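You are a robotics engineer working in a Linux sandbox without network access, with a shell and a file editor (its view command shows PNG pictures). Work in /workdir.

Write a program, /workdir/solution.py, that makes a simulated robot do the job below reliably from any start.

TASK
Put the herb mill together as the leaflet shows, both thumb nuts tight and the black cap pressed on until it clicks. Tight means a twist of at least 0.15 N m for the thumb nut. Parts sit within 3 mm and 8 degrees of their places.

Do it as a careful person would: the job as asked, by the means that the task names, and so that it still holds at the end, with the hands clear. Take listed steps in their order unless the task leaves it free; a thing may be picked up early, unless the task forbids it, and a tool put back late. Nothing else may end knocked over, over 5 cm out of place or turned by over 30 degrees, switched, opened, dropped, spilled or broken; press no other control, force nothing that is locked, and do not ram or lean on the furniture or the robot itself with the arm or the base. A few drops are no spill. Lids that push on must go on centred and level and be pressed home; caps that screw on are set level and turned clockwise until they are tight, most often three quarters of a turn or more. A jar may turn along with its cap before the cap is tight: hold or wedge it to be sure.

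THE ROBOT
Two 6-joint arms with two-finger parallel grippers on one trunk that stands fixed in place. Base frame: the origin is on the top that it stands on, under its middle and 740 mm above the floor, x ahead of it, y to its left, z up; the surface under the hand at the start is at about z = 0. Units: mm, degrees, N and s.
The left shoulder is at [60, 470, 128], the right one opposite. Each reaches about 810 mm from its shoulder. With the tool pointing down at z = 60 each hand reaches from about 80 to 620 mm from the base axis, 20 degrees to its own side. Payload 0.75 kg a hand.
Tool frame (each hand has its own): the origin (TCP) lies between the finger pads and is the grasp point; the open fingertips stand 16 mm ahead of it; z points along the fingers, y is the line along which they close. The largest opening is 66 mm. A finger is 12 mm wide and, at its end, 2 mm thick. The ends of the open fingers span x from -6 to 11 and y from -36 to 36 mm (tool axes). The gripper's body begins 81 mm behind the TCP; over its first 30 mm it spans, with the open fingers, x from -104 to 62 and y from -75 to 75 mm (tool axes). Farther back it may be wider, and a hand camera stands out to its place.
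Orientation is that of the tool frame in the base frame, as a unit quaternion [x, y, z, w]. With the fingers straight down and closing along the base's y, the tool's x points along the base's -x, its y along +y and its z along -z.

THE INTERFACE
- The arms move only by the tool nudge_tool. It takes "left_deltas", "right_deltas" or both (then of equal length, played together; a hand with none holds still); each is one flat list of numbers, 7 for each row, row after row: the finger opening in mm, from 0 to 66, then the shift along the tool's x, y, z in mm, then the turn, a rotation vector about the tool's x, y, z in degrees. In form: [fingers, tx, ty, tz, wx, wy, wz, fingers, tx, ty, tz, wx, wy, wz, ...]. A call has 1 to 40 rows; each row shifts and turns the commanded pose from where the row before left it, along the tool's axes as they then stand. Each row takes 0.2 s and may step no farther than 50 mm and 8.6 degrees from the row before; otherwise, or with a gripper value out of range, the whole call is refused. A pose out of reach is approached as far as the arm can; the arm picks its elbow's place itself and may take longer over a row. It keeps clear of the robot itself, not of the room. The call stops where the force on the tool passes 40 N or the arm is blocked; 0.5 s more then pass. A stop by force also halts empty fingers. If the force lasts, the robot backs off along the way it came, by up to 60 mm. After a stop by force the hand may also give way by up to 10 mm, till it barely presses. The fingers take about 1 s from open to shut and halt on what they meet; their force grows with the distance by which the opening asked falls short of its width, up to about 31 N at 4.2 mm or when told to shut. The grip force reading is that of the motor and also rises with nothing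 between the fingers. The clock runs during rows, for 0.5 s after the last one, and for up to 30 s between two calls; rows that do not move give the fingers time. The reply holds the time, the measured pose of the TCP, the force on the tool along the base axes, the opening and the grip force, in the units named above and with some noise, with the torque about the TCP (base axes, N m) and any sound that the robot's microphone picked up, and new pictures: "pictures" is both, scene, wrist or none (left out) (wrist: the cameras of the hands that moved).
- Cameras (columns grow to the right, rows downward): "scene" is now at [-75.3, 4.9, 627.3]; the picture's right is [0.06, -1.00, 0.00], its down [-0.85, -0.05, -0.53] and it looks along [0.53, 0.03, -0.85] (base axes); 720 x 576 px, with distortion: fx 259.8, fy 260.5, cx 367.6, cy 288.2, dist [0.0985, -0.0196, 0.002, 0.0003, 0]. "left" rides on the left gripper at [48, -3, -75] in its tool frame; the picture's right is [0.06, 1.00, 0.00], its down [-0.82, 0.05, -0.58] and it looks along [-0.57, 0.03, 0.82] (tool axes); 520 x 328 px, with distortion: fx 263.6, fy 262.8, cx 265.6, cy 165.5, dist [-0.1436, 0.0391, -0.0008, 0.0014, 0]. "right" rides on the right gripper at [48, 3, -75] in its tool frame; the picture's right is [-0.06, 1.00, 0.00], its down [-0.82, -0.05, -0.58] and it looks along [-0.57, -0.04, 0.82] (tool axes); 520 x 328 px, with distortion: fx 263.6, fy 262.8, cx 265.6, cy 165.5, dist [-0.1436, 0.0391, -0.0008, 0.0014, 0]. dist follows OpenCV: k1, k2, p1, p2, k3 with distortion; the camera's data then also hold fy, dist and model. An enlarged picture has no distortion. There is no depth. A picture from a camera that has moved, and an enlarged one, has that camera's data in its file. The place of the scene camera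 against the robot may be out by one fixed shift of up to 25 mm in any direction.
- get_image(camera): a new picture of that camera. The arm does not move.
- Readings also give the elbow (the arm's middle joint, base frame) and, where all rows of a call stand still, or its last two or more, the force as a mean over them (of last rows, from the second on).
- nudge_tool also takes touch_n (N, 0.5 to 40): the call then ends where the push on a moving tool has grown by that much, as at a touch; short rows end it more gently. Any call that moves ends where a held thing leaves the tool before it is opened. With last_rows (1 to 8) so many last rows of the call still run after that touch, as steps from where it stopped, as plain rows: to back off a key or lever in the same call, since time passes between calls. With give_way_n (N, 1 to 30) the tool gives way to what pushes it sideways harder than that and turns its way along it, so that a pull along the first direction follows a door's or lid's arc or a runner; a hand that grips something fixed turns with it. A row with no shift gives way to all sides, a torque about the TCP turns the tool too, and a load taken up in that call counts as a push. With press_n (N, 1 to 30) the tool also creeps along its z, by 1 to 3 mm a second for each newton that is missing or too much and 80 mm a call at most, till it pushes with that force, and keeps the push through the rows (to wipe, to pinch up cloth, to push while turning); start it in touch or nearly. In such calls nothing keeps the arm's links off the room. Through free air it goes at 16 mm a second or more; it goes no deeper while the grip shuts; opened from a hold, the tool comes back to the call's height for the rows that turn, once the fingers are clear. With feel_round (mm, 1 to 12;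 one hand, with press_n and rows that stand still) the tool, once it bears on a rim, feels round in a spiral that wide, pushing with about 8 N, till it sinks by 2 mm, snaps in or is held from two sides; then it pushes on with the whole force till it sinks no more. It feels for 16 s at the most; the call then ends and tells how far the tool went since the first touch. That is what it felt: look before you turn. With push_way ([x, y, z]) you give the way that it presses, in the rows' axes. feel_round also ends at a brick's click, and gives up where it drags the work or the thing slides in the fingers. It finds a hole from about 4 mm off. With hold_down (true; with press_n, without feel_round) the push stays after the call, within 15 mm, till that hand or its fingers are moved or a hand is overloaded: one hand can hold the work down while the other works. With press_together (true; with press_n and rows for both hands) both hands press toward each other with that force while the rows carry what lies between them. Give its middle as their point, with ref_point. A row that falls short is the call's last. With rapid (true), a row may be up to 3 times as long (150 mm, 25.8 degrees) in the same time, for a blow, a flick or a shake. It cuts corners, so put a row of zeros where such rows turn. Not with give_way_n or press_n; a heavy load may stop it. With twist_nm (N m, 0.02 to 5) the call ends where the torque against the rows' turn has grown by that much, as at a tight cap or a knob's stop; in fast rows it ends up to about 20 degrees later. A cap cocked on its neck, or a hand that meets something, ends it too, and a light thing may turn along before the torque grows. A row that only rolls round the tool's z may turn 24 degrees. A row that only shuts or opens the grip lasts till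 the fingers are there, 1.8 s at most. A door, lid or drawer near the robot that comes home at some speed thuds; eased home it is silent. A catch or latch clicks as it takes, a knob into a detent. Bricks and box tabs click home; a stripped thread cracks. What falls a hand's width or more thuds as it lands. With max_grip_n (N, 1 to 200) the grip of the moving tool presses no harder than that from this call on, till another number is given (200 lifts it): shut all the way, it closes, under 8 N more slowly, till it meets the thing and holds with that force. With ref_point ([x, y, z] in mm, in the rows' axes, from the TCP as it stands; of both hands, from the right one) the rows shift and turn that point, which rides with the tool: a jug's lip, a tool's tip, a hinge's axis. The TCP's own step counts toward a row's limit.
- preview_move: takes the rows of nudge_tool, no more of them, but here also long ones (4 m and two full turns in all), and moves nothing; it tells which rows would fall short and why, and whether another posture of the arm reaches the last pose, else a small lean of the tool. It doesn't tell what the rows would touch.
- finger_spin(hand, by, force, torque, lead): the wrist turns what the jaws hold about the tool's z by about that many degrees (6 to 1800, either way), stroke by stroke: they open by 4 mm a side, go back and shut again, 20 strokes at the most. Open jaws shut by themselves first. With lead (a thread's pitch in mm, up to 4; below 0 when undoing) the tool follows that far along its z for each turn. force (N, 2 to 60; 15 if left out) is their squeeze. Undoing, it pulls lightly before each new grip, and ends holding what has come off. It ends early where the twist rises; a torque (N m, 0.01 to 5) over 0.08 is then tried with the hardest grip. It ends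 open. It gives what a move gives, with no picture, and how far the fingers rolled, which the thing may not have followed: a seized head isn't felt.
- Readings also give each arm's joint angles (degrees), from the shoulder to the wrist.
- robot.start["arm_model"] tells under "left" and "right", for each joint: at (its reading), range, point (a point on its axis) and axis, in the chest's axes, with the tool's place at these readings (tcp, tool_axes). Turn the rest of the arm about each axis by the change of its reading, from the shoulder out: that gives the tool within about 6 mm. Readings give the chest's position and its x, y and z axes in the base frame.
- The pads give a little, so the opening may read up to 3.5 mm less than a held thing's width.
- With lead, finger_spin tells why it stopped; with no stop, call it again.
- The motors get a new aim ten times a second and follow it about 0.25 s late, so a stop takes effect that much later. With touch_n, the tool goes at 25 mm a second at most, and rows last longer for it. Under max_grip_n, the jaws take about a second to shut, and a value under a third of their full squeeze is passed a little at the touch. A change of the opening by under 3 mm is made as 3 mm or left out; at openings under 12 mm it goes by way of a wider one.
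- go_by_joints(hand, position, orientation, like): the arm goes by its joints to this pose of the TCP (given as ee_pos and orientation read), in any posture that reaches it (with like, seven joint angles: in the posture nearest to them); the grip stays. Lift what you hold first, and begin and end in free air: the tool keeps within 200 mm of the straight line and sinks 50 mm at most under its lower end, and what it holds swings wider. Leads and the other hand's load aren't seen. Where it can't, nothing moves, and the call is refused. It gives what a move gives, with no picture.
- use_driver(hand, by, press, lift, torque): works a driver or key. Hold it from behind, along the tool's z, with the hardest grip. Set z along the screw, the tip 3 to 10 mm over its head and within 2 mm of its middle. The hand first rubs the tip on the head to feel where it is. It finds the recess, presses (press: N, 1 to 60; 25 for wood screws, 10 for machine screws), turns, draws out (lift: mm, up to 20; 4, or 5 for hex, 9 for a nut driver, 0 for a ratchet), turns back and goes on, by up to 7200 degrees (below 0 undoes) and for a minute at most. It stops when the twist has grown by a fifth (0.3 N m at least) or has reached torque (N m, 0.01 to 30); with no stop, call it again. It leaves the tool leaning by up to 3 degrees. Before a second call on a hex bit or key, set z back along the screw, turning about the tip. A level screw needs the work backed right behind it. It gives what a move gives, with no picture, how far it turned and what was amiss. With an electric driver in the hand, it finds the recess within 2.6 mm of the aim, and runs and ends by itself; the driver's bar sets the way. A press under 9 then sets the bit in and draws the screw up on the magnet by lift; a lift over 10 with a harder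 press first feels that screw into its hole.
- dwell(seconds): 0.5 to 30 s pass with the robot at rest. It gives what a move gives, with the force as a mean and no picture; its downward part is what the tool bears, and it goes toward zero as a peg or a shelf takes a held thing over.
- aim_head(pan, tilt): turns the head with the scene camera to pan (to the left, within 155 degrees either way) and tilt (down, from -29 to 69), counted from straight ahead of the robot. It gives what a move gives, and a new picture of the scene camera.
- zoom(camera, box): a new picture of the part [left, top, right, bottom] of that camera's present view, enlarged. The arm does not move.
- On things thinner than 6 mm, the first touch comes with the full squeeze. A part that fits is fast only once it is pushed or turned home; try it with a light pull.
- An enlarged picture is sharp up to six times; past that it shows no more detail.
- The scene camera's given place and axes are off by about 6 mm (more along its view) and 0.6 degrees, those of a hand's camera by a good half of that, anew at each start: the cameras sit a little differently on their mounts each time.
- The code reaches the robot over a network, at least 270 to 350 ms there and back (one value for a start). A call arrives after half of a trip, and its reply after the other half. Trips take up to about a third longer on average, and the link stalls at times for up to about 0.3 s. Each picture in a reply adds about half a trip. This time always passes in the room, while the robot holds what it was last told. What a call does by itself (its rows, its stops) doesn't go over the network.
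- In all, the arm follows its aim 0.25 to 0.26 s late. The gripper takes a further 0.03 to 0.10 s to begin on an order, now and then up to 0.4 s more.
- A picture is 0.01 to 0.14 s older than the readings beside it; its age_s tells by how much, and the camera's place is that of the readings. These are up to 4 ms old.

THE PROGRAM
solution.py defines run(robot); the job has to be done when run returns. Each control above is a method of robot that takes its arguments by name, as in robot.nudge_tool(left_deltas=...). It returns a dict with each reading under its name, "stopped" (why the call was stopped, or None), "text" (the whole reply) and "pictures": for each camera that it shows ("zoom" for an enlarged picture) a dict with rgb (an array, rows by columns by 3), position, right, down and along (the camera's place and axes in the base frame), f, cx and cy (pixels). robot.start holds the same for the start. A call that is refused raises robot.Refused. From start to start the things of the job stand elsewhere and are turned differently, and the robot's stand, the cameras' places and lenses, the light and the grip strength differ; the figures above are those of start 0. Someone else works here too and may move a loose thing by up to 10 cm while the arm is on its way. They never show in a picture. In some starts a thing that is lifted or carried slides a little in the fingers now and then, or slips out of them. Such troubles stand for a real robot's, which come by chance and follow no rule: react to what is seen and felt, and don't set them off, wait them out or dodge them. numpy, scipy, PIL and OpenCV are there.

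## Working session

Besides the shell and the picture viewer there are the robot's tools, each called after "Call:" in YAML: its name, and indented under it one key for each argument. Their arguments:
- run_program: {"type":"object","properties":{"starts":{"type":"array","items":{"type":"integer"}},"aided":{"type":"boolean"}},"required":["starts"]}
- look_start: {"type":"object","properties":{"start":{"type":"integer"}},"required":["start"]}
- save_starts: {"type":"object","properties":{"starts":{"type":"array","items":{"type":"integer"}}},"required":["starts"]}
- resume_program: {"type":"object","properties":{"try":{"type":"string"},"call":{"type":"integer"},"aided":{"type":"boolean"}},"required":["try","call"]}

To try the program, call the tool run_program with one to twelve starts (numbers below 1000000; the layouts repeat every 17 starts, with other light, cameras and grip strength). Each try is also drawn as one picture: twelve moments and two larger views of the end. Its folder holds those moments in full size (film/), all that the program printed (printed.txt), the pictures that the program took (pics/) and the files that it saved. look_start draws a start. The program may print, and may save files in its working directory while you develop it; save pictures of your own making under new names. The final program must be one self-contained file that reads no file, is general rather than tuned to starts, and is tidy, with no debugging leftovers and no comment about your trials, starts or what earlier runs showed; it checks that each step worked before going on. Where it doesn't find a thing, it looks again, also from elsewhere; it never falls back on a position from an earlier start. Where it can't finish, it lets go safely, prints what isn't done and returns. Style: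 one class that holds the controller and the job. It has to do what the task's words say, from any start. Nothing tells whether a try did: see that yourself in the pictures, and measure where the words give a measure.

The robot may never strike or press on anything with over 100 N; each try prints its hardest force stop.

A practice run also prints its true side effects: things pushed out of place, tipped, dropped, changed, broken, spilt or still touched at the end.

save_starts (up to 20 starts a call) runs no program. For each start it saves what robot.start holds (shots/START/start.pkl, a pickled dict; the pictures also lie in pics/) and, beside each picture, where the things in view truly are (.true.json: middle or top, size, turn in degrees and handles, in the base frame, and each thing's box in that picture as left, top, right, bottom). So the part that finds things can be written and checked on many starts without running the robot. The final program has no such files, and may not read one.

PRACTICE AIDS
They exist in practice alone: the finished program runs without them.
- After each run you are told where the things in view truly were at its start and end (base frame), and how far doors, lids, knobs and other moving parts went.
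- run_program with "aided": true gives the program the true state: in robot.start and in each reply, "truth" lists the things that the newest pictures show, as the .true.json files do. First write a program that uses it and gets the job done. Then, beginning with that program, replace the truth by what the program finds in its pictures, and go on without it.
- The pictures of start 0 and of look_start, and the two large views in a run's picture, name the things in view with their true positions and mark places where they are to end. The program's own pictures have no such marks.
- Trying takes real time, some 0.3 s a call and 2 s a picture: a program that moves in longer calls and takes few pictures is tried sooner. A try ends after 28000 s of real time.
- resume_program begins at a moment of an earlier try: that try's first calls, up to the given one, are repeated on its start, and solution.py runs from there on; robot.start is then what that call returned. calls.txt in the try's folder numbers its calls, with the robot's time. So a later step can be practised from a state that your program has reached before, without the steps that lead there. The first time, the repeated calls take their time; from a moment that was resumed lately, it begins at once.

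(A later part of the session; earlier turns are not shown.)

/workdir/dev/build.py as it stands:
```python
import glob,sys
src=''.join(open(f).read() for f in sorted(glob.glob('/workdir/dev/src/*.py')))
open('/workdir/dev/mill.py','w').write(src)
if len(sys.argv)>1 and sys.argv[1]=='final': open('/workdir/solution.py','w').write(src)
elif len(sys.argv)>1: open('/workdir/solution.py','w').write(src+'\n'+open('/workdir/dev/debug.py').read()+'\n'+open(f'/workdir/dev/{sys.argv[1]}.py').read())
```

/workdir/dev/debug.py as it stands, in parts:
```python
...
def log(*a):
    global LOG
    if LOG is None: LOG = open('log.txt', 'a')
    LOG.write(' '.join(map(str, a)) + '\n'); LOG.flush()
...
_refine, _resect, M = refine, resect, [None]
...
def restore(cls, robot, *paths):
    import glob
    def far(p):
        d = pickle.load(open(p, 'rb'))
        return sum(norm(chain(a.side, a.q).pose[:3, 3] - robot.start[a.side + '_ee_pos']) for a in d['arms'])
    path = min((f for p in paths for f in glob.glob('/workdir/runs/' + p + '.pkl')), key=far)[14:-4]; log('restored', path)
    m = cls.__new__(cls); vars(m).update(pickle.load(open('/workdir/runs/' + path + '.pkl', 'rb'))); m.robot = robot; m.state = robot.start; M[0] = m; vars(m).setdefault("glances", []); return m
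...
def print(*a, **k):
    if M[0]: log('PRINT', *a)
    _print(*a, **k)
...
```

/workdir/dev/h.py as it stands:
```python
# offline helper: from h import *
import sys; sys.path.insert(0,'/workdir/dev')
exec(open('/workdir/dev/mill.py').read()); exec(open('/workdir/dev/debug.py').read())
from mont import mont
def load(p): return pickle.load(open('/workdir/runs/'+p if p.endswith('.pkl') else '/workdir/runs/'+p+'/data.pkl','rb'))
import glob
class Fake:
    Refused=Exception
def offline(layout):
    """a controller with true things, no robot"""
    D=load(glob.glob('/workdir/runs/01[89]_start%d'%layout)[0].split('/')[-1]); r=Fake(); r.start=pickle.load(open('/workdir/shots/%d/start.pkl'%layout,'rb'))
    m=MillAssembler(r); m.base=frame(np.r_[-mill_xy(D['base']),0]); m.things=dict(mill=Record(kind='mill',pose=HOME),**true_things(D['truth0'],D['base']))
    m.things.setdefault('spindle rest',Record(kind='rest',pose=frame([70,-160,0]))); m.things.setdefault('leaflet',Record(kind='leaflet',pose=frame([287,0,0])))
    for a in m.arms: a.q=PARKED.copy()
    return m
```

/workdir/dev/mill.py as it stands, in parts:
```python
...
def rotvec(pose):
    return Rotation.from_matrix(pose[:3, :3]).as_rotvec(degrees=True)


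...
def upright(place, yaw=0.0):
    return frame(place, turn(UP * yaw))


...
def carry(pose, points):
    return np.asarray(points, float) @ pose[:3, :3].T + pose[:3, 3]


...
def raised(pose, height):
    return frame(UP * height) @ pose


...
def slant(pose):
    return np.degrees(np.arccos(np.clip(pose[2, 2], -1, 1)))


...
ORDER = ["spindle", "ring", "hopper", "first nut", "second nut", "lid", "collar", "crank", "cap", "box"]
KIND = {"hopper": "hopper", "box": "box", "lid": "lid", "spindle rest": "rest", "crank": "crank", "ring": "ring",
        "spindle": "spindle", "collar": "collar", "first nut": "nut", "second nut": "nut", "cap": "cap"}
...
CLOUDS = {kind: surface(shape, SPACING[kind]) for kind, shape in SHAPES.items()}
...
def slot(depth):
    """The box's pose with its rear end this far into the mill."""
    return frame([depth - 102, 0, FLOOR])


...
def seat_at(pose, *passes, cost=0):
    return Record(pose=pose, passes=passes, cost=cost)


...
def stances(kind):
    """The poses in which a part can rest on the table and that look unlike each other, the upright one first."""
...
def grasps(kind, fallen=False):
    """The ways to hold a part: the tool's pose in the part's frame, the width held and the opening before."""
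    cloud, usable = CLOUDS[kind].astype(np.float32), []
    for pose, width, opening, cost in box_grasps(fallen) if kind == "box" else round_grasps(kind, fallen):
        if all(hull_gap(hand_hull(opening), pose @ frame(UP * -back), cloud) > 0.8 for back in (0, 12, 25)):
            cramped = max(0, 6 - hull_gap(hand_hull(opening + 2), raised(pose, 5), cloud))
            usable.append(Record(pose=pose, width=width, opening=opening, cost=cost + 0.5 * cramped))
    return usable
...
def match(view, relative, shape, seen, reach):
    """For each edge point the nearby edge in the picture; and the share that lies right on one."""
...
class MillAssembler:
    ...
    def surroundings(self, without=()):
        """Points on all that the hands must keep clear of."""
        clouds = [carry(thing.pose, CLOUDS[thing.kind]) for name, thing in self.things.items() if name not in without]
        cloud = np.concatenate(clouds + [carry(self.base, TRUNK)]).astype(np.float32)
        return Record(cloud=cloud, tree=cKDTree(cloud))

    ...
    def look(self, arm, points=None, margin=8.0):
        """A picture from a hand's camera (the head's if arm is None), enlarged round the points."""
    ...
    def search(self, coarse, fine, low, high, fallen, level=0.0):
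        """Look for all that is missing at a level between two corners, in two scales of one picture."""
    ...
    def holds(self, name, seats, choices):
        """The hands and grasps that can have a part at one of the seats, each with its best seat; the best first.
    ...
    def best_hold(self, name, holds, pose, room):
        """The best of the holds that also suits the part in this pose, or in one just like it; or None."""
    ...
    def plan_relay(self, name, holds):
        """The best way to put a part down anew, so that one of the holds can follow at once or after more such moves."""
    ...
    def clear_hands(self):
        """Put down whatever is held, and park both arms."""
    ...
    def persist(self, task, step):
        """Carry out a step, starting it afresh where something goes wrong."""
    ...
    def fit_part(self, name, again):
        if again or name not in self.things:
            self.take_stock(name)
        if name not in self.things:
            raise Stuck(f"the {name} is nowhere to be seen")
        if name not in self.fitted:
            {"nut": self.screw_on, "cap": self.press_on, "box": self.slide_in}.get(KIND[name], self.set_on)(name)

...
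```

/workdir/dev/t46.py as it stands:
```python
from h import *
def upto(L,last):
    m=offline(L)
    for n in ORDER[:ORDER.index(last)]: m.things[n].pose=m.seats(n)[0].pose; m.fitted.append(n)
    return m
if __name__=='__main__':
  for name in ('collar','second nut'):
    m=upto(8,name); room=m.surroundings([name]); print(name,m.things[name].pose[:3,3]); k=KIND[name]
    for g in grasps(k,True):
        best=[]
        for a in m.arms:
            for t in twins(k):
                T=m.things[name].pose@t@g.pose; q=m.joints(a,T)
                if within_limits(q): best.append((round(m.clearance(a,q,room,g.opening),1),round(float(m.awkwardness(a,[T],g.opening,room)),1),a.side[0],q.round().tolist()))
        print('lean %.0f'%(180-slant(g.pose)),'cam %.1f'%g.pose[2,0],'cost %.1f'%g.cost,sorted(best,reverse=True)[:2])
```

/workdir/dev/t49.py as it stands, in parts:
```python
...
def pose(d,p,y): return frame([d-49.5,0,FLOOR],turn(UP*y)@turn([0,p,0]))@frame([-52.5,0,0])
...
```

```bash
cd /workdir/dev; python3 build.py; ps aux | grep -c "t56"; diff <(sed 's/ [0-9]*s$//' a0.txt b0.txt) <(sed 's/ [0-9]*s$//' a.txt b.txt); ls x1[0-4].py; cat x12.py x10.py | head -30; ls /workdir/runs/058_start61/st /workdir/runs/058_start64/st | grep -i trouble
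```

```text
1
1,16c1,16
< L0: spi:l0/24 rin:l2/24 hop:l2/24 fir:r5/0 sec:R5,l5/0 lid:l1/24 col:r2/32 cra:r6/24 cap:r2/32 box:l11/7 w58 d24 push l
< L1: spi:l1/24 rin:l1/24 hop:l1/16 fir:R5,l3/0 sec:R8,l5/0 lid:l1/24 col:l2/16 cra:l4/8 cap:r2/40 box:R11,l9/7 w58 d24 push l
< L2: spi:l0/24 rin:r2/24 hop:l1/24 fir:r5/0 sec:R5,l3/0 lid:l1/24 col:r2/32 cra:R5,r4/24 cap:r2/32 box:l11/7 w58 d24 push l
< L3: spi:r1/24 rin:r2/24 hop:l2/24 fir:r5/0 sec:l5/0 lid:l1/24 col:r2/32 cra:r4/24 cap:r2/32 box:l13/0 w58 d16 push l
< L4: spi:r1/24 rin:r2/24 hop:l1/24 fir:r5/0 sec:R5,l4/0 lid:l1/24 col:l1/24 cra:R6,r4/24 cap:l1/24 box:l11/7 w58 d24 push l
< L5: spi:l0/24 rin:l2/24 hop:l1/16 fir:r7/0 sec:R6,l5/0 lid:l1/24 col:r2/40 cra:l4/16 cap:r2/40 box:l18/0 w58 d16 push l
< L6: spi:l0/24 rin:l2/24 hop:l1/16 fir:r7/0 sec:R7,l5/0 lid:l1/24 col:r2/32 cra:r8/24 cap:l1/24 box:l18/0 w58 d16 push l
< L8: spi:r2/32 rin:r3/32 hop:l1/16 fir:r7/0 sec:R10,NONE(1) lid:l1/24 col:NORELAYNONE(29) cra:r8/24 cap:r2/32 box:NONE(0) NOPUSH
< L9: spi:l0/24 rin:r2/24 hop:l1/24 fir:r5/0 sec:R5,l4/0 lid:l1/24 col:r2/32 cra:r5/24 cap:r1/32 box:l11/7 w58 d24 push l
< L10: spi:l1/24 rin:l1/24 hop:l1/16 fir:R5,l4/0 sec:l6/0 lid:l1/24 col:r3/40 cra:l4/16 cap:r2/40 box:l11/7 w58 d24 push l
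< L11: spi:r1/24 rin:r2/24 hop:l1/16 fir:r4/0 sec:R6,l3/0 lid:l2/24 col:r1/24 cra:r5/16 cap:r1/24 box:R20,l17/21 w8 d24 push l
< L12: spi:r1/24 rin:r2/24 hop:l1/24 fir:r5/0 sec:R6,l5/0 lid:l1/24 col:l2/24 cra:R6,l3/16 cap:r1/32 box:l11/7 w58 d24 push l
< L13: spi:r1/32 rin:r2/40 hop:l1/16 fir:R5,l3/0 sec:R7,l6/0 lid:l1/24 col:r2/40 cra:R4,l3/24 cap:r2/40 box:l10/7 w58 d24 push l
< L14: spi:l4/48 rin:l2/24 hop:l1/16 fir:r8/0 sec:R5,l4/0 lid:l1/24 col:r2/40 cra:r7/24 cap:r2/40 box:l17/21 w8 d16 push l
< L15: spi:r1/32 rin:r2/40 hop:l1/16 fir:R5,l3/0 sec:R7,l6/0 lid:l1/24 col:r2/40 cra:r9/24 cap:l2/24 box:l10/7 w58 d24 push l
< L16: spi:r1/24 rin:l1/24 hop:l2/24 fir:r5/0 sec:R6,l4/0 lid:l1/24 col:r2/32 cra:l4/8 cap:r2/32 box:l11/7 w58 d24 push l
---
> L0: spi:l0/24 rin:l1/16 hop:l2/24 fir:r5/0 sec:R5,l5/0 lid:l1/24 col:r2/32 cra:r6/24 cap:r2/32 box:l10/28 w8 d36 push l
> L1: spi:l1/24 rin:l1/16 hop:l1/16 fir:R5,l3/0 sec:R8,l5/0 lid:l1/24 col:l2/24 cra:l4/8 cap:r2/40 box:R11,l9/7 w8 d24 push l
> L2: spi:l0/24 rin:r2/24 hop:l1/24 fir:r5/0 sec:R5,l3/0 lid:l1/24 col:r2/32 cra:R5,r4/24 cap:r2/32 box:l10/14 w8 d24 push l
> L3: spi:r1/24 rin:r2/24 hop:l2/24 fir:r5/0 sec:l5/0 lid:l1/24 col:r2/32 cra:r4/24 cap:l1/24 box:l10/7 w8 d24 push l
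> L4: spi:r1/24 rin:r2/24 hop:l1/24 fir:r5/0 sec:R5,l4/0 lid:l1/24 col:l1/24 cra:R6,r4/24 cap:l1/24 box:l10/7 w8 d24 push l
> L5: spi:l0/24 rin:l1/16 hop:l1/16 fir:r7/0 sec:R6,l5/0 lid:l1/24 col:r2/40 cra:l3/24 cap:r2/40 box:l14/14 w8 d24 push l
> L6: spi:l0/24 rin:l1/16 hop:l1/16 fir:r7/0 sec:R7,l5/0 lid:l1/24 col:r2/32 cra:r8/24 cap:l1/24 box:l18/0 w58 d16 push l
> L8: spi:r2/32 rin:r3/32 hop:l1/16 fir:r7/0 sec:R11,NONE(1) lid:l1/24 col:NORELAYNONE(29) cra:r8/24 cap:r2/32 box:NONE(0) NOPUSH
> L9: spi:l0/24 rin:r2/24 hop:l1/24 fir:r5/0 sec:R5,l4/0 lid:l1/24 col:r2/32 cra:r5/24 cap:r1/32 box:l10/14 w8 d24 push l
> L10: spi:l1/24 rin:l1/16 hop:l1/16 fir:R5,l4/0 sec:l6/0 lid:l1/24 col:l2/24 cra:l4/16 cap:r2/40 box:l10/7 w8 d24 push l
> L11: spi:r1/24 rin:r2/24 hop:l1/16 fir:r4/0 sec:R6,l3/0 lid:l1/24 col:r1/24 cra:r5/16 cap:r1/24 box:R17,l14/28 w8 d36 push l
> L12: spi:r1/24 rin:r2/24 hop:l1/24 fir:r5/0 sec:R6,l5/0 lid:l1/24 col:l1/24 cra:R6,l3/16 cap:r1/32 box:l10/14 w8 d24 push l
> L13: spi:r1/32 rin:r2/40 hop:l1/16 fir:R5,l3/0 sec:R7,l6/0 lid:l1/24 col:r2/40 cra:R4,l3/24 cap:r2/40 box:l10/21 w8 d24 push l
> L14: spi:l4/48 rin:l1/16 hop:l1/16 fir:r8/0 sec:R5,l4/0 lid:l1/24 col:r2/40 cra:r7/24 cap:r2/40 box:l13/21 w8 d24 push l
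> L15: spi:r1/32 rin:l1/16 hop:l1/16 fir:R5,l3/0 sec:R7,l6/0 lid:l1/24 col:r2/40 cra:r9/24 cap:l2/24 box:l9/7 w8 d24 push l
> L16: spi:r1/24 rin:l1/16 hop:l2/24 fir:r5/0 sec:R6,l4/0 lid:l1/24 col:r2/32 cra:l4/8 cap:r2/32 box:l9/14 w8 d24 push l
x10.py
x11.py
x12.py
x13.py
x14.py
def run(robot):
    m=restore(Debug,robot,'046_start19/st/trouble609'); a=m.arms[0]
    def show(tag):
        m.tell(a,tag); m.look(a,carry(m.tool(a),finger_solid(20).points),15); m.truth('box')
    def mv(d,tag):
        try: m.slide(a,shifted(m.tool(a),np.array(d,float)),3,free=False)
        except Trouble as t: log(t)
        show(tag)
    home=m.tool(a)
    mv([-25,0,0,0,0,0],'back')
    for d in ([0,0,-14],[0,25,0],[0,-25,0]):
        try: m.slide(a,home,3,free=False)
        except Trouble as t: log(t)
        mv(d+[0,0,0],str(d)); m.follow(a,[a.q],free=False); mv([-15,0,0,0,0,0],'back')
    for ax in ([0,0,25],[0,0,-25],[0,-20,0],[20,0,0],[-20,0,0]):
        try:
            m.slide(a,home,3,free=False); P=frame(carry(m.tool(a),UP*14)); m.slide(a,P@frame(axes=turn(ax))@inverse(P)@m.tool(a),3,free=False)
        except Trouble as t: log(t)
        show(str(ax)); mv([-15,0,0,0,0,0],'back')
def run(robot):
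    m=prepare(robot)
    try:
        name='crank'
        for closing in (90,75,60,120,0,105,45,30):
            room=m.surroundings([name]); pose=m.things[name].pose
            ch=[g for g in grasps('crank') if abs(wrap(heading(g.pose[:3,1])-closing,180))<3]
            hs=m.holds(name,[seat_at(pose)],ch)
            if not hs: log('no grasp',closing,len(ch)); continue
            plan=hs[0]; arm=plan.arm
            try:
trouble101.pkl
trouble214.pkl
trouble329.pkl
trouble84.pkl
trouble195.pkl
trouble255.pkl
trouble287.pkl
trouble326.pkl
trouble485.pkl
trouble635.pkl
trouble781.pkl
trouble930.pkl
```

```bash
cd /workdir/runs; for s in 60 62 63 65 66 67 68 69 70 71; do echo -n "$s: "; grep twist 058_start$s/log.txt | awk '{printf "%s%s ", $4, ($9=="STOP"?"*":"")}'; echo -n " grip "; grep twist 058_start$s/log.txt | tail -1 | awk '{print $8}'; done
```

```text
60: 0.06 0.07 0.08 0.05 0.10 0.04 0.10 -0.18* -0.22* -0.19* -0.24*  grip 32.8
62: -0.20* -0.24* -0.24* -0.30*  grip 33.3
63: -0.25* -0.24* -0.24* -0.21*  grip 33.2
65: -0.14* -0.19* -0.19* -0.18*  grip 31.3
66: -0.22* -0.24* -0.24* -0.19*  grip 32.8
67: 0.02 0.13 -0.09* -0.17* -0.24* -0.16*  grip 33.2
68: -0.22* -0.20* -0.23* -0.21*  grip 33.1
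69: -0.07* -0.05* 0.09 0.05 0.07 0.10 0.03 0.17 0.01* -0.11*  grip 24.8
70: -0.19* -0.22* -0.21* -0.17*  grip 33.0
71: 0.10 0.08 0.23 -0.16* -0.17* -0.12* -0.16*  grip 28.4
```

```bash
cd /workdir/runs; for s in 69 65 62; do echo "== $s"; grep -E "twist|torque|straddle nut|confirm nut" 058_start$s/log.txt | awk '/twist|torque/{if(p)print p; p=""; print; t=1; next} {if(t)print; else p=$0; t=0}' | sed 's/; the commanded pose is now the measured one//; s/nudge_tool stopped in//' | cut -c1-150 | tail -22; done; grep -h "PLAN box" 058_*/log.txt | cut -c1-75
```

```text
== 69
  #290  row 5 (left hand): the torque grew by the amount asked
 #290 twist Mz -0.05 lag 0.00 grip 24.6 STOP
 #295 confirm nut q 0.92/0.97 [ 0.1 60.  83.2] t0.5 y-90.0 | true [ 0. 60. 82.] t0 y-64
 #388 straddle nut q 0.93/1.00 [  0.1 -60.   82.1] t0.6 y-90.0 | true [  0. -60.  82.] t0 y137
 #395 twist Mz 0.09 lag -0.36 grip 24.9 
 #397 straddle nut q 0.94/0.96 [  0.2 -60.1  82. ] t0.1 y-90.0 | true [  0. -60.  82.] t0 y114
 #401 twist Mz 0.05 lag -0.26 grip 25.1 
 #403 straddle nut q 0.95/0.93 [  0.2 -60.1  82. ] t0.1 y-90.0 | true [  0. -60.  82.] t0 y91
 #407 twist Mz 0.07 lag -0.31 grip 24.4 
 #409 straddle nut q 0.93/0.93 [  0.2 -60.1  81.9] t0.1 y-90.0 | true [  0. -60.  82.] t0 y67
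 #414 twist Mz 0.10 lag -0.32 grip 24.6 
 #416 straddle nut q 0.93/0.92 [  0.1 -60.2  82. ] t0.1 y-90.0 | true [  0. -60.  82.] t0 y43
 #419 twist Mz 0.03 lag -0.42 grip 25.4 
 #421 straddle nut q 0.95/0.90 [  0.1 -60.1  81.9] t0.1 y-90.0 | true [  0. -60.  82.] t0 y20
 #424 twist Mz 0.17 lag -0.66 grip 24.9 
 #426 straddle nut q 0.96/0.90 [  0.1 -60.3  82. ] t0.1 y-90.0 | true [  0. -60.  82.] t0 y3
  #429  row 7 (left hand): the torque grew by the amount asked
 #429 twist Mz 0.01 lag 0.00 grip 24.9 STOP
 #433 straddle nut q 0.98/0.90 [  0.4 -60.   82. ] t0.3 y-90.0 | true [  0. -60.  82.] t0 y-8
  #436  row 6 (left hand): the torque grew by the amount asked
 #436 twist Mz -0.11 lag 0.00 grip 24.8 STOP
 #441 confirm nut q 0.95/0.97 [  0.1 -59.8  82.3] t0.9 y-90.0 | true [  0. -60.  82.] t0 y-9
== 65
 #249 straddle nut q 0.90/1.00 [  0.3 -60.   82. ] t0.4 y90.0 | true [  0. -60.  82.] t0 y18
  #252  row 10 (right hand): the torque grew by the amount asked
 #252 twist Mz -0.14 lag 0.00 grip 31.0 STOP
 #256 straddle nut q 0.89/1.00 [  0.6 -60.   82. ] t0.6 y90.0 | true [  0. -60.  82.] t0 y10
  #259  row 10 (right hand): the torque grew by the amount asked
 #259 twist Mz -0.19 lag 0.00 grip 30.6 STOP
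 #264 confirm nut q 0.92/0.96 [  0.2 -60.1  82.4] t1.3 y90.0 | true [  0. -60.  82.] t0 y9
 #362 straddle nut q 0.95/1.00 [ 0.4 60.1 82.6] t0.5 y-90.0 | true [ 0. 60. 82.] t0 y-140
  #365  row 10 (left hand): the torque grew by the amount asked
 #365 twist Mz -0.19 lag 0.00 grip 31.1 STOP
 #369 straddle nut q 0.91/1.00 [ 0.6 60.  82.5] t0.4 y-90.0 | true [ 0. 60. 82.] t0 y-142
  #372  row 10 (left hand): the torque grew by the amount asked
 #372 twist Mz -0.18 lag 0.00 grip 31.3 STOP
 #377 confirm nut q 0.84/0.96 [ 0.2 60.  83. ] t1.0 y-90.0 | true [ 0. 60. 82.] t0 y-142
== 62
 #246 straddle nut q 0.88/1.00 [ -0.  -60.5  82.5] t1.1 y90.0 | true [  0. -60.  82.] t0 y139
  #250  row 6 (right hand): the torque grew by the amount asked
 #250 twist Mz -0.20 lag 0.00 grip 32.9 STOP
 #254 straddle nut q 0.92/1.00 [ -0.1 -60.5  82.6] t1.4 y90.0 | true [  0. -60.  82.] t0 y139
  #258  row 6 (right hand): the torque grew by the amount asked
 #258 twist Mz -0.24 lag 0.00 grip 33.1 STOP
 #263 confirm nut q 0.78/0.96 [ -0.1 -60.2  82.9] t2.2 y90.0 | true [  0. -60.  82.] t0 y138
 #390 straddle nut q 0.90/1.00 [-0.1 59.9 82.9] t0.3 y-90.0 | true [ 0. 60. 82.] t0 y-108
  #393  row 9 (left hand): the torque grew by the amount asked
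 #393 twist Mz -0.24 lag 0.00 grip 33.2 STOP
 #397 straddle nut q 0.86/1.00 [-0.  60.  82.9] t0.7 y-90.0 | true [ 0. 60. 82.] t0 y-108
  #402  row 9 (left hand): the torque grew by the amount asked
 #402 twist Mz -0.30 lag 0.00 grip 33.3 STOP
 #407 confirm nut q 0.94/0.96 [-0.1 59.9 83.9] t0.8 y-90.0 | true [ 0. 60. 82.] t0 y-108
PLAN box left cost 9.6 lean 7 to [-78.   0.   7.] w 58 [array([ 65.,  17., 
PLAN box left cost 19.1 lean 35 to [160. 250.   0.] w 8.2 [array([ 69.,   8
PLAN box left cost 16.1 lean 28 to [-66.   0.   7.] w 8.2 [array([  13.,   
PLAN box left cost 10.0 lean 14 to [-78.   0.   7.] w 8.2 [array([  50.,   
PLAN box left cost 14.1 lean 21 to [-78.   0.   7.] w 8.2 [array([  72.,   
PLAN box left cost 9.1 lean 7 to [-78.   0.   7.] w 8.2 [array([ 16.,  19.,
PLAN box left cost 10.1 lean 0 to [-78.   0.   7.] w 8.2 [array([ 33.,  40.
PLAN box left cost 9.2 lean 14 to [-78.   0.   7.] w 8.2 [array([ 37.,  10.
PLAN box left cost 10.2 lean 28 to [-66.   0.   7.] w 8.2 [array([ 57.,  18
PLAN box left cost 11.2 lean 14 to [-22. 190.   0.] w 58 [array([ 60., -11.
PLAN box left cost 9.3 lean 14 to [-78.   0.   7.] w 8.2 [array([  28.,    
PLAN box left cost 9.5 lean 14 to [-78.   0.   7.] w 8.2 [array([ 37.,   2.
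PLAN box left cost 9.3 lean 14 to [-78.   0.   7.] w 8.2 [array([ 26.,  11.
PLAN box left cost 10.2 lean 7 to [-78.   0.   7.] w 8.2 [array([ 67.,  20.
```

```bash
cd /workdir/runs; python3 - <<'E'
import glob,re
for p in sorted(glob.glob('0[45]*_*/log.txt')):
    if p[:3] in ('052','053','054','056','057'): continue
    L=open(p).read().split('\n'); ok=any('is put together' in l for l in L)
    for i,l in enumerate(L):
        g=re.search(r'the ([a-z ]+) slipped out',l)
        if g and l.startswith('PRINT'):
            k=g[1].split()[-1]; row=re.search(r'row (\d+)',L[i-1]); prev=[x for x in L[:i] if re.match(r' #\d+ (regard|settle|bring|orient|descend|bear)',x)][-1]
            t=[re.search(r'true (.*)',x)[1] for x in L[i:i+25] if re.search(r'(FOUND [a-z ]*%s|search_mill %s|inspect %s).*true'%(k,k,k),x)][:1]
            print(p[:-8],'OK ' if ok else 'BAD',g[1],'row',row and row[1],'after',' '.join(prev.split()[1:2]),re.search(r'\[(.*?)\]',prev)[0],'->',t)
E
cat /workdir/dev/x13.py
```

```text
043_start0 BAD hopper row 9 after settle [  0.3   0.1 135.9] -> ['[ 0.  0. 76.] t0 y90']
043_start0 BAD second nut row 34 after regard [ 102.2 -369.6   19.5] -> ['[-128.  -41.    0.] t0 y-66']
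043_start1 BAD first nut row 17 after regard [-104.7 -404.9   23.6] -> ['[ -77. -194.    0.] t180 y17']
043_start12 BAD crank row 7 after settle [-99.  -19.   17.8] -> ['[-96. -18.   0.] t0 y156']
043_start5 BAD second nut row 7 after regard [ -98.8 -117.7   25.1] -> ['[-124. -159.    0.] t180 y-95']
045_start0 BAD box row 19 after regard [-170.8  154.8   24.3] -> ['[-231.   54.   -1.] t179 y68']
046_start18 BAD collar row 9 after settle [-125.1  -16.    19.1] -> ['[-123.  -19.    0.] t0 y-57']
046_start19 BAD first nut row 9 after settle [  0.4 -58.5 107.8] -> ['[  0. -60.  86.] t0 y-14']
046_start21 BAD first nut row 7 after regard [  19.8 -415.2   24.4] -> ['[  56. -398.    0.] t180 y-99']
046_start23 OK  ring row 7 after regard [-125.5  -67.4   24. ] -> ['[-122.  -72.    0.] t0 y174']
046_start30 OK  hopper row 10 after regard [ 73.8 158.3  22.1] -> ['[ 31. 183.   0.] t0 y-97']
046_start30 OK  second nut row 26 after regard [ 217.8 -296.1   26.4] -> ['[-112.  -85.    0.] t0 y163']
051_start39 OK  hopper row 7 after regard [ 96.  208.9  24.4] -> ['[120. 165.   0.] t0 y-99']
051_start47 BAD hopper row 9 after settle [ 76.6 160.5  53.6] -> ['[ 61. 159.   0.] t0 y-103']
051_start47 BAD second nut row 10 after regard [ 217.2 -297.1   23. ] -> ['[ 0. 60. 82.] t0 y-151']
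055_start48 BAD second nut row 7 after settle [-156.9 -277.7   19.5] -> ['[-159. -285.    0.] t0 y-67']
055_start48 BAD second nut row 12 after regard [-161.1 -289.2   24.9] -> ['[ -81. -188.   -4.] t90 y-49']
055_start51 OK  ring row 8 after settle [-125.9  -88.5   24.9] -> ['[-125.  -93.    0.] t0 y169']
055_start56 OK  second nut row 17 after regard [-142.9 -217.6   21.6] -> ['[ -83. -142.    0.] t0 y25']
055_start59 BAD ring row 9 after settle [ 140.  -332.2   24.6] -> ['[ 140. -325.    0.] t0 y165']
058_start60 OK  collar row 8 after settle [ -40.  -192.4   17.3] -> ['[ -49. -187.    0.] t0 y-153']
058_start64 BAD first nut row 6 after regard [-114.9 -106.1   23.2] -> ['[-79. -89.   0.] t180 y-19']
058_start68 OK  collar row 6 after regard [-154.  -403.9   24.1] -> ['[-135. -379.    0.] t0 y3']
_print = lambda *a, **k: None
def drop(m,name,rng):
    kind=KIND[name]; spots=m.free_spots(name); room=m.surroundings([name])
    E=m.holds(name,[seat_at(m.things[name].pose@t) for t in twins(kind)],grasps(kind)); plan=m.best_hold(name,E,m.things[name].pose,room)
    m.take(name,plan); arm=plan.arm; room=m.surroundings()
    for _ in range(4000):
        spot=spots[rng.integers(min(len(spots),120))]
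        R=Rotation.random(random_state=rng).as_matrix(); P=frame(axes=R); P[:3,3]=spot+UP*rng.uniform(60,110)-R@CLOUDS[kind].mean(0)
        q=m.joints(arm,P@inverse(arm.held.pose))
        if 45<slant(P)<125 and strain(q)<3 and m.clearance(arm,q,room)>20: break
    else: log('NO DROP POSE')
    m.travel(arm,q); op=arm.held.grasp.opening; arm.held=None; m.set_fingers(arm,op); m.call('dwell',seconds=3)
def recover(m,name,again):
    m.take_stock(name)
    if name not in m.things: raise Stuck('not seen')
    log('LIES',name,brief(m.things[name].pose))
    k=KIND[name]
    seats=[seat_at(slot(depth), slot(-12), raised(slot(-12), 30), cost=150 / depth) for depth in (16, 24, 36, 48)] if k=='box' else m.seats(name)
    ch=[g for g in grasps(k) if k!='nut' or slant(g.pose)>179]
    room=m.surroundings([name]); E=m.holds(name,seats,ch) or m.holds(name,[seat_at(upright(s,y)) for s in m.free_spots(name)[:10] for y in range(0,360,30)],ch)
    for _ in range(5):
        if slant(m.things[name].pose)<10 and k!='spindle': return
        plan=m.best_hold(name,E,m.things[name].pose,m.surroundings([name]))
        if plan: return m.fit_part(name,False) if k=='spindle' else None
        plan=m.plan_relay(name,E); m.take(name,plan); m.put_down(plan.arm,plan.seat.pose); log('NOW',name,brief(m.things[name].pose))
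    raise Stuck('five relays')
def run(robot):
    m=Debug(robot); m.prepare(False); m.ready=True; rng=np.random.default_rng(int(abs(robot.start['left_ee_pos'][0]*10+robot.start['right_ee_pos'][1]*1000)))
    names=['spindle','first nut','cap']+list(rng.permutation(['ring','lid','crank','hopper','box','collar'])[:3])
    for name in map(str,names):
        t0=time.process_time(); n0=m.n
        try:
            for _ in range(3):
                try: drop(m,name,rng); break
                except Trouble as t:
                    log('drop trouble',t); m.take_stock(name)
                    if slant(m.things[name].pose)>20: break
            m.persist('recover '+name,partial(recover,m,name)); log('RESULT ok',name,m.n-n0,'calls, cpu %.0f'%(time.process_time()-t0))
        except Trouble: log('RESULT FAILED',name,m.n-n0,'calls, cpu %.0f'%(time.process_time()-t0))
        except Exception: log('RESULT EXC',name,traceback.format_exc())
        try: m.clear_hands(); m.look(None); m.truth(name)
        except Exception: log(traceback.format_exc())
```

```bash
cd /workdir/dev; cat > x15.py <<'E'
def run(robot):
    m=restore(Debug,robot,'058_start61/st/trouble84','058_start64/st/trouble287'); m.n=0
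    name=[n for n in ORDER if n not in m.fitted][0]
    try: m.persist('fit '+name,lambda again: m.fit_part(name,True)); print('FITTED',name)
    except Trouble as t: print(t)
    except Exception: log(traceback.format_exc()); print('EXC')
    m.clear_hands(); m.look(None)
E
python3 build.py x15
cat > t57.py <<'E'
from t46 import *
import sys,time
rng=np.random.default_rng(int(sys.argv[1])); M[0]=None; T0=time.time()
names=sys.argv[3].split(',')
while time.time()-T0<float(sys.argv[2]):
    L=int(rng.choice([0,1,2,3,4,5,6,9,10,11,12,13,14,15,16])); name=str(rng.choice(names)).replace('_',' '); k=KIND[name]
    m=upto(L,name)
    if name not in m.things: continue
    room=m.surroundings([name]); p0=m.things[name].pose[:3,3]; S=stances(k); st=S[rng.integers(len(S))]
    for _ in range(200):
        p=p0*rng.uniform(0,1)**.7+np.r_[rng.normal(0,45,2),0]; P=upright(p,rng.uniform(0,360))@st; c=carry(P,CLOUDS[k])
        if room.tree.query(c)[0].min()>2.5 and not (-80<p[0]<58 and abs(p[1])<58): break
    m.things[name].pose=P; t=time.time()
    seats=[seat_at(slot(d),slot(-12),raised(slot(-12),30),cost=150/d) for d in (16,24,36,48)] if k=='box' else m.seats(name)
    E=m.holds(name,seats,[g for g in grasps(k) if k!='nut' or slant(g.pose)>179]); res='FIVE'; n=0
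    for n in range(5):
        if m.best_hold(name,E,m.things[name].pose,m.surroundings([name])): res='ok'; break
        try: m.things[name].pose=m.plan_relay(name,E).seat.pose
        except Trouble: res='NOHAND'; break
    near=min((cKDTree(carry(t_.pose,CLOUDS[t_.kind])).query(c)[0].min(),nm) for nm,t_ in m.things.items() if nm!=name)
    print(res,'L%d'%L,name.replace(' ','_'),'relays',n,'tilt %.0f'%slant(P),'at',P[:3,3].round(),'near %s %.0f'%(near[1],near[0]),'%.0fs'%(time.time()-t),'POSE',np.r_[P[:3,3],rotvec(P)].round(2).tolist(),flush=True)
E
(python3 t57.py 1 1500 first_nut,second_nut > c.txt 2>&1 &); (python3 t57.py 2 1500 spindle,ring,hopper,lid,collar,crank,cap,box > d.txt 2>&1 &)
```

```text
(no output)
```

Call:
resume_program:
  try: "058_start61"
  call: 84
  aided: true

```text
start 61: the program ran to its end; ended at 279 s after 35 calls; force stops 0; side effects: none; picture: runs/059_start61/film.png
truly, at the start (base frame, mm): mill box middle [162.0, 315.0, 19.0], turned -33.0 degrees; burr spindle middle [446.0, 7.0, 58.0], turned -74.0 degrees; burr ring middle [205.0, 115.0, 10.0], turned -15.0 degrees; mill hopper middle [341.0, 388.0, 24.0], turned 47.0 degrees; hopper lid middle [328.0, 244.0, 8.0], turned 47.0 degrees; setting collar middle [346.0, -62.0, 5.0], turned -18.0 degrees; crank handle middle [225.0, -139.0, 17.0], turned -118.0 degrees; thumb nut middle [249.0, -294.0, 7.0], turned -107.0 degrees; thumb nut middle [228.0, -26.0, 7.0], turned 22.0 degrees; spindle cap middle [306.0, -291.0, 8.0], turned 102.0 degrees; spindle rest middle [420.0, -80.0, 11.0], turned -90.0 degrees; leaflet middle [616.0, 100.0, 133.0], turned -84.0 degrees
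truly, at the end (base frame, mm): mill box middle [162.0, 315.0, 19.0], turned -33.0 degrees; burr spindle middle [350.0, 80.0, 111.0], turned -52.0 degrees; burr ring middle [205.0, 115.0, 10.0], turned -15.0 degrees; mill hopper middle [341.0, 388.0, 24.0], turned 47.0 degrees; hopper lid middle [328.0, 244.0, 8.0], turned 47.0 degrees; setting collar middle [346.0, -62.0, 5.0], turned -18.0 degrees; crank handle middle [225.0, -139.0, 17.0], turned -118.0 degrees; thumb nut middle [249.0, -294.0, 7.0], turned -107.0 degrees; thumb nut middle [228.0, -26.0, 7.0], turned 22.0 degrees; spindle cap middle [306.0, -291.0, 8.0], turned 102.0 degrees
FITTED spindle
```

Call:
resume_program:
  try: "058_start64"
  call: 287
  aided: true

```text
start 64: the program ran to its end; ended at 1323 s after 211 calls; force stops 0; side effects: none; picture: runs/060_start64/film.png
truly, at the start (base frame, mm): mill box middle [142.0, 248.0, 19.0], turned 125.0 degrees; burr spindle middle [167.0, -146.0, 58.0], turned 3.0 degrees; burr ring middle [367.0, -191.0, 10.0], turned 40.0 degrees; mill hopper middle [425.0, 236.0, 24.0], turned -103.0 degrees; hopper lid middle [352.0, 399.0, 8.0], turned 116.0 degrees; setting collar middle [354.0, -306.0, 5.0], turned 106.0 degrees; crank handle middle [114.0, -199.0, 17.0], turned -73.0 degrees; thumb nut middle [564.0, -216.0, 7.0], turned 70.0 degrees; thumb nut middle [252.0, -303.0, 7.0], turned -37.0 degrees; spindle cap middle [366.0, -256.0, 8.0], turned 165.0 degrees; spindle rest middle [420.0, -80.0, 11.0], turned -90.0 degrees; leaflet middle [628.0, 156.0, 133.0], turned -95.0 degrees
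truly, at the end (base frame, mm): mill box middle [142.0, 248.0, 19.0], turned 125.0 degrees; burr spindle middle [350.0, 80.0, 111.0], turned -108.0 degrees; burr ring middle [350.0, 80.0, 78.0], turned 10.0 degrees; mill hopper middle [350.0, 79.0, 100.0], turned -90.0 degrees; hopper lid middle [352.0, 399.0, 8.0], turned 116.0 degrees; setting collar middle [354.0, -306.0, 5.0], turned 106.0 degrees; crank handle middle [114.0, -199.0, 17.0], turned -73.0 degrees; thumb nut middle [564.0, -216.0, 7.0], turned 70.0 degrees; thumb nut middle [350.0, 140.0, 89.0], turned -33.0 degrees; spindle cap middle [366.0, -256.0, 8.0], turned 165.0 degrees
Attempt 1 to fit first nut failed: the first nut slipped out of the fingers.
Attempt 2 to fit first nut failed: the fingers missed the first nut.
Attempt 3 to fit first nut failed: the first nut slipped out of the fingers.
FITTED first nut
```

```bash
cd /workdir/runs; grep -E "PLAN|PRINT|FOUND|search_mill|stopped|inspect|regard|twist|confirm" 060_start64/log.txt | grep -v "search_mill" | cut -c1-170 | awk '!/regard/ || !s[$1]++' | head -70
```

```text
PLAN first nut left cost 28.4 lean 116 to [-109.  130.   12.] w 23.2 [array([  23.,   25.,  103.,   65.,   79., -129.]), array([ 68.,  15., 115., -22.,  68., -40.])]
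 #13 inspect nut q 0.60/1.00 [ 2.2 67.4 97. ] t179.1 y60.0 | true [ 0. 60. 82.] t180 y-56
 #15 inspect nut q 0.71/1.00 [ 1.4 64.7 98.1] t179.6 y60.0 | true [ 0. 60. 82.] t180 y-56
  #18 nudge_tool stopped in row 4 (left hand): the held thing left the tool; the commanded pose is now the measured one
PRINT Attempt 1 to fit first nut failed: the first nut slipped out of the fingers.
PLAN first nut left cost 28.4 lean 116 to [-109.  130.   12.] w 23.2 [array([  23.,   25.,  103.,   65.,   78., -129.]), array([ 68.,  15., 115., -22.,  68., -40.])]
 #33 inspect nut q 0.64/1.00 [ 0.5 63.7 96.7] t178.7 y60.0 | true [ 0. 59. 82.] t180 y-80
 #35 inspect nut q 0.69/1.00 [ 0.8 63.9 96.8] t179.3 y60.0 | true [ 0. 59. 82.] t180 y-80
PRINT Attempt 2 to fit first nut failed: the fingers missed the first nut.
PLAN first nut left cost 28.4 lean 116 to [-109.  130.   12.] w 23.2 [array([  23.,   25.,  103.,   65.,   79., -129.]), array([ 68.,  15., 115., -22.,  68., -40.])]
 #54 inspect nut q 0.62/1.00 [ 1.6 65.3 96.8] t179.2 y60.0 | true [ 0. 59. 82.] t180 y-99
 #56 inspect nut q 0.77/1.00 [ 0.6 64.  98.5] t179.4 y60.0 | true [ 0. 59. 82.] t180 y-99
 #60 regard nut q 0.30/0.86 [  1.4  64.3 124.1] t177.0 y59.8 | true [  0.  59. 104.] t171 y-90
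 #61 regard nut q 0.39/0.79 [  1.2  63.3 124.3] t179.4 y59.8 | true [  0.  59. 104.] t171 y-90
  #62 nudge_tool stopped in row 12 (left hand): the held thing left the tool; the commanded pose is now the measured one
PRINT Attempt 3 to fit first nut failed: the first nut slipped out of the fingers.
 #71 FOUND first nut by head q 0.81/1.00 [-105.3  145.3   14. ] t180.0 y180.0 | true [-105.  146.    0.] t180 y41
 #74 FOUND first nut by hand q 0.79/1.00 [-105.6  146.3   14. ] t179.8 y180.0 | true [-105.  146.    0.] t180 y41
PLAN first nut left cost 30.6 lean 140 to [ -53. -261.   12.] w 23.2 [array([ 33.,  22., 113.,  30.,  76.,  33.]), array([ 64.,  52.,  61.,  45.,  28., -59.])]
 #77 inspect nut q 0.73/1.00 [-104.6  147.4   11.8] t179.9 y-165.0 | true [-105.  146.    0.] t180 y41
 #79 inspect nut q 0.77/1.00 [-104.3  147.3   13.7] t179.9 y-165.0 | true [-105.  146.    0.] t180 y41
 #83 regard nut q 0.70/1.00 [-104.9  147.6   39.3] t179.6 y-165.2 | true [-105.  146.   25.] t180 y41
 #86 regard nut q 0.66/1.00 [ -56.6 -260.2   33.4] t89.6 y-58.2 | true [ -55. -267.   17.] t90 y1
 #87 regard nut q 0.74/1.00 [ -56.6 -260.5   33.3] t89.8 y-31.6 | true [ -55. -267.   17.] t90 y1
 #91 inspect nut q 0.65/1.00 [ -55.4 -262.1   11.7] t89.8 y-87.4 | true [ -54. -268.   -2.] t90 y178
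PLAN first nut right cost 13.1 lean 40 to [-112. -110.    0.] w 23.2 [array([  26.,   16.,  132.,   72.,   53., -116.]), array([53., 32., 95., 43., 61., 72.])]
 #95 inspect nut q 0.81/1.00 [ -49.5 -263.3   12.3] t89.8 y-3.5 | true [ -54. -268.   -2.] t90 y178
 #97 inspect nut q 0.66/1.00 [ -50.1 -263.7   11.8] t89.8 y-0.4 | true [ -54. -268.   -2.] t90 y178
 #104 regard nut q 0.70/1.00 [ -49.9 -265.1   35.7] t90.0 y-0.9 | true [ -53. -270.   21.] t90 y177
 #106 regard nut q 0.86/1.00 [-111.6 -110.7   24.9] t0.2 y-45.0 | true [-115. -106.   29.] t1 y-16
 #110 inspect nut q 0.91/1.00 [-111.8 -110.9   -3.9] t0.3 y-45.0 | true [-114. -107.    0.] t0 y-16
PLAN first nut left cost 9.8 lean 0 to [ 0. 60. 82.] w 23.2 [array([70., 42., 65., -0., 73., -4.]), array([ 49.,  19.,  88.,  -0.,  73., -41.])]
 #114 inspect nut q 0.91/1.00 [-115.4 -107.2   -1.2] t0.2 y-75.0 | true [-114. -107.    0.] t0 y-16
 #116 inspect nut q 0.91/1.00 [-115.2 -107.5    0.1] t0.1 y-75.0 | true [-114. -107.    0.] t0 y-16
 #124 regard nut q 0.87/1.00 [-116.7 -106.2   22.7] t0.9 y-75.0 | true [-116. -106.   23.] t1 y-16
 #129 regard nut q 0.80/1.00 [-0.3 60.2 94.7] t0.5 y-69.7 | true [-1. 60. 95.] t0 y-11
 #192 twist Mz 0.29 lag -0.62 grip 22.1 
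  #197 nudge_tool stopped in row 5 (left hand): the torque grew by the amount asked; the commanded pose is now the measured one
 #197 twist Mz -0.17 lag 0.00 grip 21.5 STOP
  #204 nudge_tool stopped in row 5 (left hand): the torque grew by the amount asked; the commanded pose is now the measured one
 #204 twist Mz -0.20 lag 0.00 grip 22.4 STOP
 #209 confirm nut q 0.89/0.97 [-0.  60.1 82.6] t1.3 y-90.0 | true [ 0. 60. 82.] t0 y-33
PRINT FITTED first nut
```

```bash
cd /workdir/dev; cat c.txt d.txt | awk '{print $3,$1,"tilt",$7}' | sed 's/first_//;s/second_//' | sort | uniq -c; grep -v "^ok" c.txt d.txt | cut -d' ' -f1-20 | sed 's/POSE.*//' | cut -c7-
```

```text
      1 box NOHAND tilt 90
      2 box ok tilt 0
      2 box ok tilt 180
      2 box ok tilt 90
      3 cap ok tilt 180
      1 cap ok tilt 90
      3 collar ok tilt 0
      1 collar ok tilt 90
      2 crank NOHAND tilt 152
      1 crank ok tilt 0
      1 crank ok tilt 74
      3 hopper ok tilt 0
      1 lid NOHAND tilt 180
      1 lid ok tilt 0
      3 nut NOHAND tilt 90
      6 nut ok tilt 0
     13 nut ok tilt 180
     10 nut ok tilt 90
      2 ring ok tilt 0
      6 spindle ok tilt 0
      2 spindle ok tilt 97
NOHAND L16 first_nut relays 0 tilt 90 at [  88. -108.   12.] near spindle rest 6 123s
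NOHAND L6 second_nut relays 0 tilt 90 at [-236. -290.   12.] near crank 67 163s 
NOHAND L11 second_nut relays 0 tilt 90 at [-125.  -42.   12.] near lid 22 139s 
NOHAND L10 crank relays 0 tilt 152 at [ -90. -159.   15.] near mill 93 375s 
NOHAND L3 lid relays 0 tilt 180 at [-37. 152.  15.] near box 40 23s 
NOHAND L15 box relays 0 tilt 90 at [ 59. 152.  29.] near mill 38 277s 
NOHAND L0 crank relays 0 tilt 152 at [-138. -232.   15.] near mill 153 392s 
```

```bash
cd /workdir/dev; cat x14.py | head -30; cat t51.py | head -20; ls ../runs/057_*/ ../runs/057_*/pics | head -40; cat t49.py; sed -n 1,200p src/10_geometry.py | grep -n -A8 "^def closed\|^def block\|^def pointing\|^def mirrored"
```

```text
def run(robot):
    m=Debug(robot); m.find_mill(); m.survey(); a=m.arms[0]; m.calibrate(a); m.park(a); k=0
    for op in (20,66):
        m.set_fingers(a,op)
        for roll in (0,-45,-90,45,90,135):
            q=np.array([68.,-5,85,0,50,roll])
            try: m.travel(a,q)
            except Trouble as t: log(t); continue
            T=m.tool(a); v=m.look(None,carry(T,hand_hull(op).corners[:-8]),5)
            m.keep('g%02d'%k,view=slim(v),tool=T,op=m.width(a),roll=roll); k+=1
from h import *
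ims=[];labs=[]
B=list(map(float,sys.argv[1:7]))
for k in (1,2,4,5):
    d=pickle.load(open('/workdir/runs/057_start0/g%02d.pkl'%k,'rb')); v=fat(d['view']); im=v.rgb.copy(); im=np.clip((im/255.)**0.6*255,0,255).astype(np.uint8)
    c=block(*B)[1:3].reshape(-1,3)
    P=project(v,carry(inverse(v.pose)@d['tool'],c)).round().astype(int)
    for i in range(4):
        for a,b in ((i,(i+1)%4),(4+i,4+(i+1)%4),(i,4+i)): cv2.line(im,tuple(map(int,P[a])),tuple(map(int,P[b])),(255,0,255),1)
    ims.append(im[:,170:620]); labs.append('op %.0f roll %d'%(d['op'],d['roll']))
mont(ims,'/workdir/m.png',4,450,labs)
../runs/057_start0/:
calls.txt
film
film.png
g00.pkl
g01.pkl
g02.pkl
g03.pkl
g04.pkl
g05.pkl
g06.pkl
g07.pkl
g08.pkl
g09.pkl
g10.pkl
g11.pkl
pics
printed.txt
solution.py

../runs/057_start0/pics:
000_left.json
000_left.png
000_right.json
000_right.png
000_scene.json
000_scene.png
001_scene.json
001_scene.png
007_scene.json
007_scene.png
008_zoom.json
008_zoom.png
009_zoom.json
009_zoom.png
010_zoom.json
010_zoom.png
011_zoom.json
011_zoom.png
012_zoom.json
from t46 import *
m=upto(8,'box'); room=m.surroundings(['box']); a=m.arms[0]; cloud=CLOUDS['box'].astype(np.float32)
def pose(d,p,y): return frame([d-49.5,0,FLOOR],turn(UP*y)@turn([0,p,0]))@frame([-52.5,0,0])
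def blocks(op,T,cl):
    h=hand_hull(op); P=(cl-T[:3,3])@T[:3,:3]; H=(h.normals@P.T-h.levels[:,None]).reshape(len(h.levels)//6,6,-1).max(1); k,i=np.unravel_index(H.argmin(),H.shape); return H.min(),k,cl[i].round(),P[i].round()
a.errors[3]=-0.7
for yaw in (-3,-6):
    print('yaw',yaw)
    for y in (0,4,8,12):
      for lean in (28,35,42):
        for past in (4,2):
          for flip in (0,):
           for sg in (1,-1):
            g=gripping([-31.4,y,34.5],pointing(90+flip,sg*lean),past)
            if g[1,2]>0: continue
            own=min(hull_gap(hand_hull(20), g @ frame(UP * -back), cloud) for back in (0,12,25))
            if own<0.8: continue
            s=''
            for d in (-9,0,6,12):
                ok=[p for p in range(0,31,1) if within_limits(m.joints(a,pose(d,p,yaw)@g))]
                if ok: b=blocks(20,pose(d,ok[0],yaw)@g,room.cloud); s+='  p%d gap %.0f b%d'%(ok[0],b[0],b[1])
                else: s+='  .'
            print(' y',y,'lean',lean,'past',past,'own %.1f'%own,s,b[2],b[3])
67:def pointing(yaw, lean):
68-    """Tool axes with the fingers down, leaning forward in the direction yaw."""
69-    return turn(UP * yaw) @ turn([0, -lean, 0]) @ np.diag([-1.0, 1.0, -1.0])
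70-
71-
72-def heading(vector):
73-    return np.degrees(np.arctan2(vector[1], vector[0]))
74-
75-
--
105:def closed(*rings):
106-    rings = np.array(rings, float)
107-    ends = [np.tile(ring.mean(0), (len(ring), 1)) for ring in (rings[0], rings[-1])]
108-    return np.array([ends[0], *rings, ends[1]])
109-
110-
111-def prism(corners, z0, z1):
112-    return closed(*[np.c_[corners, np.full(len(corners), z)] for z in (z0, z1)])
113-
--
115:def block(x0, x1, y0, y1, z0, z1):
116-    return closed(oblong(x0, x1, y0, y1, z0), oblong(x0, x1, y0, y1, z1))
117-
118-
119-def tongue(start, end, radius):
120-    """The outline of a strip along x with a round end."""
121-    angle = np.linspace(-np.pi / 2, np.pi / 2, 11)
122-    return np.r_[np.c_[end + radius * np.cos(angle), radius * np.sin(angle)],
123-                 [(start, radius), (start, -radius)]]
--
126:def mirrored(loft):
127-    return (loft * [1, -1, 1])[:, ::-1]
128-
129-
130-def solid(lofts, spacing=1.0, counts=None):
131-    """The faces of the lofts, and points along their edges with the normals to both sides."""
132-    faces, normals, edges = [], [], []
133-    for rings in lofts:
134-        beside = np.roll(rings, -1, 1)
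```

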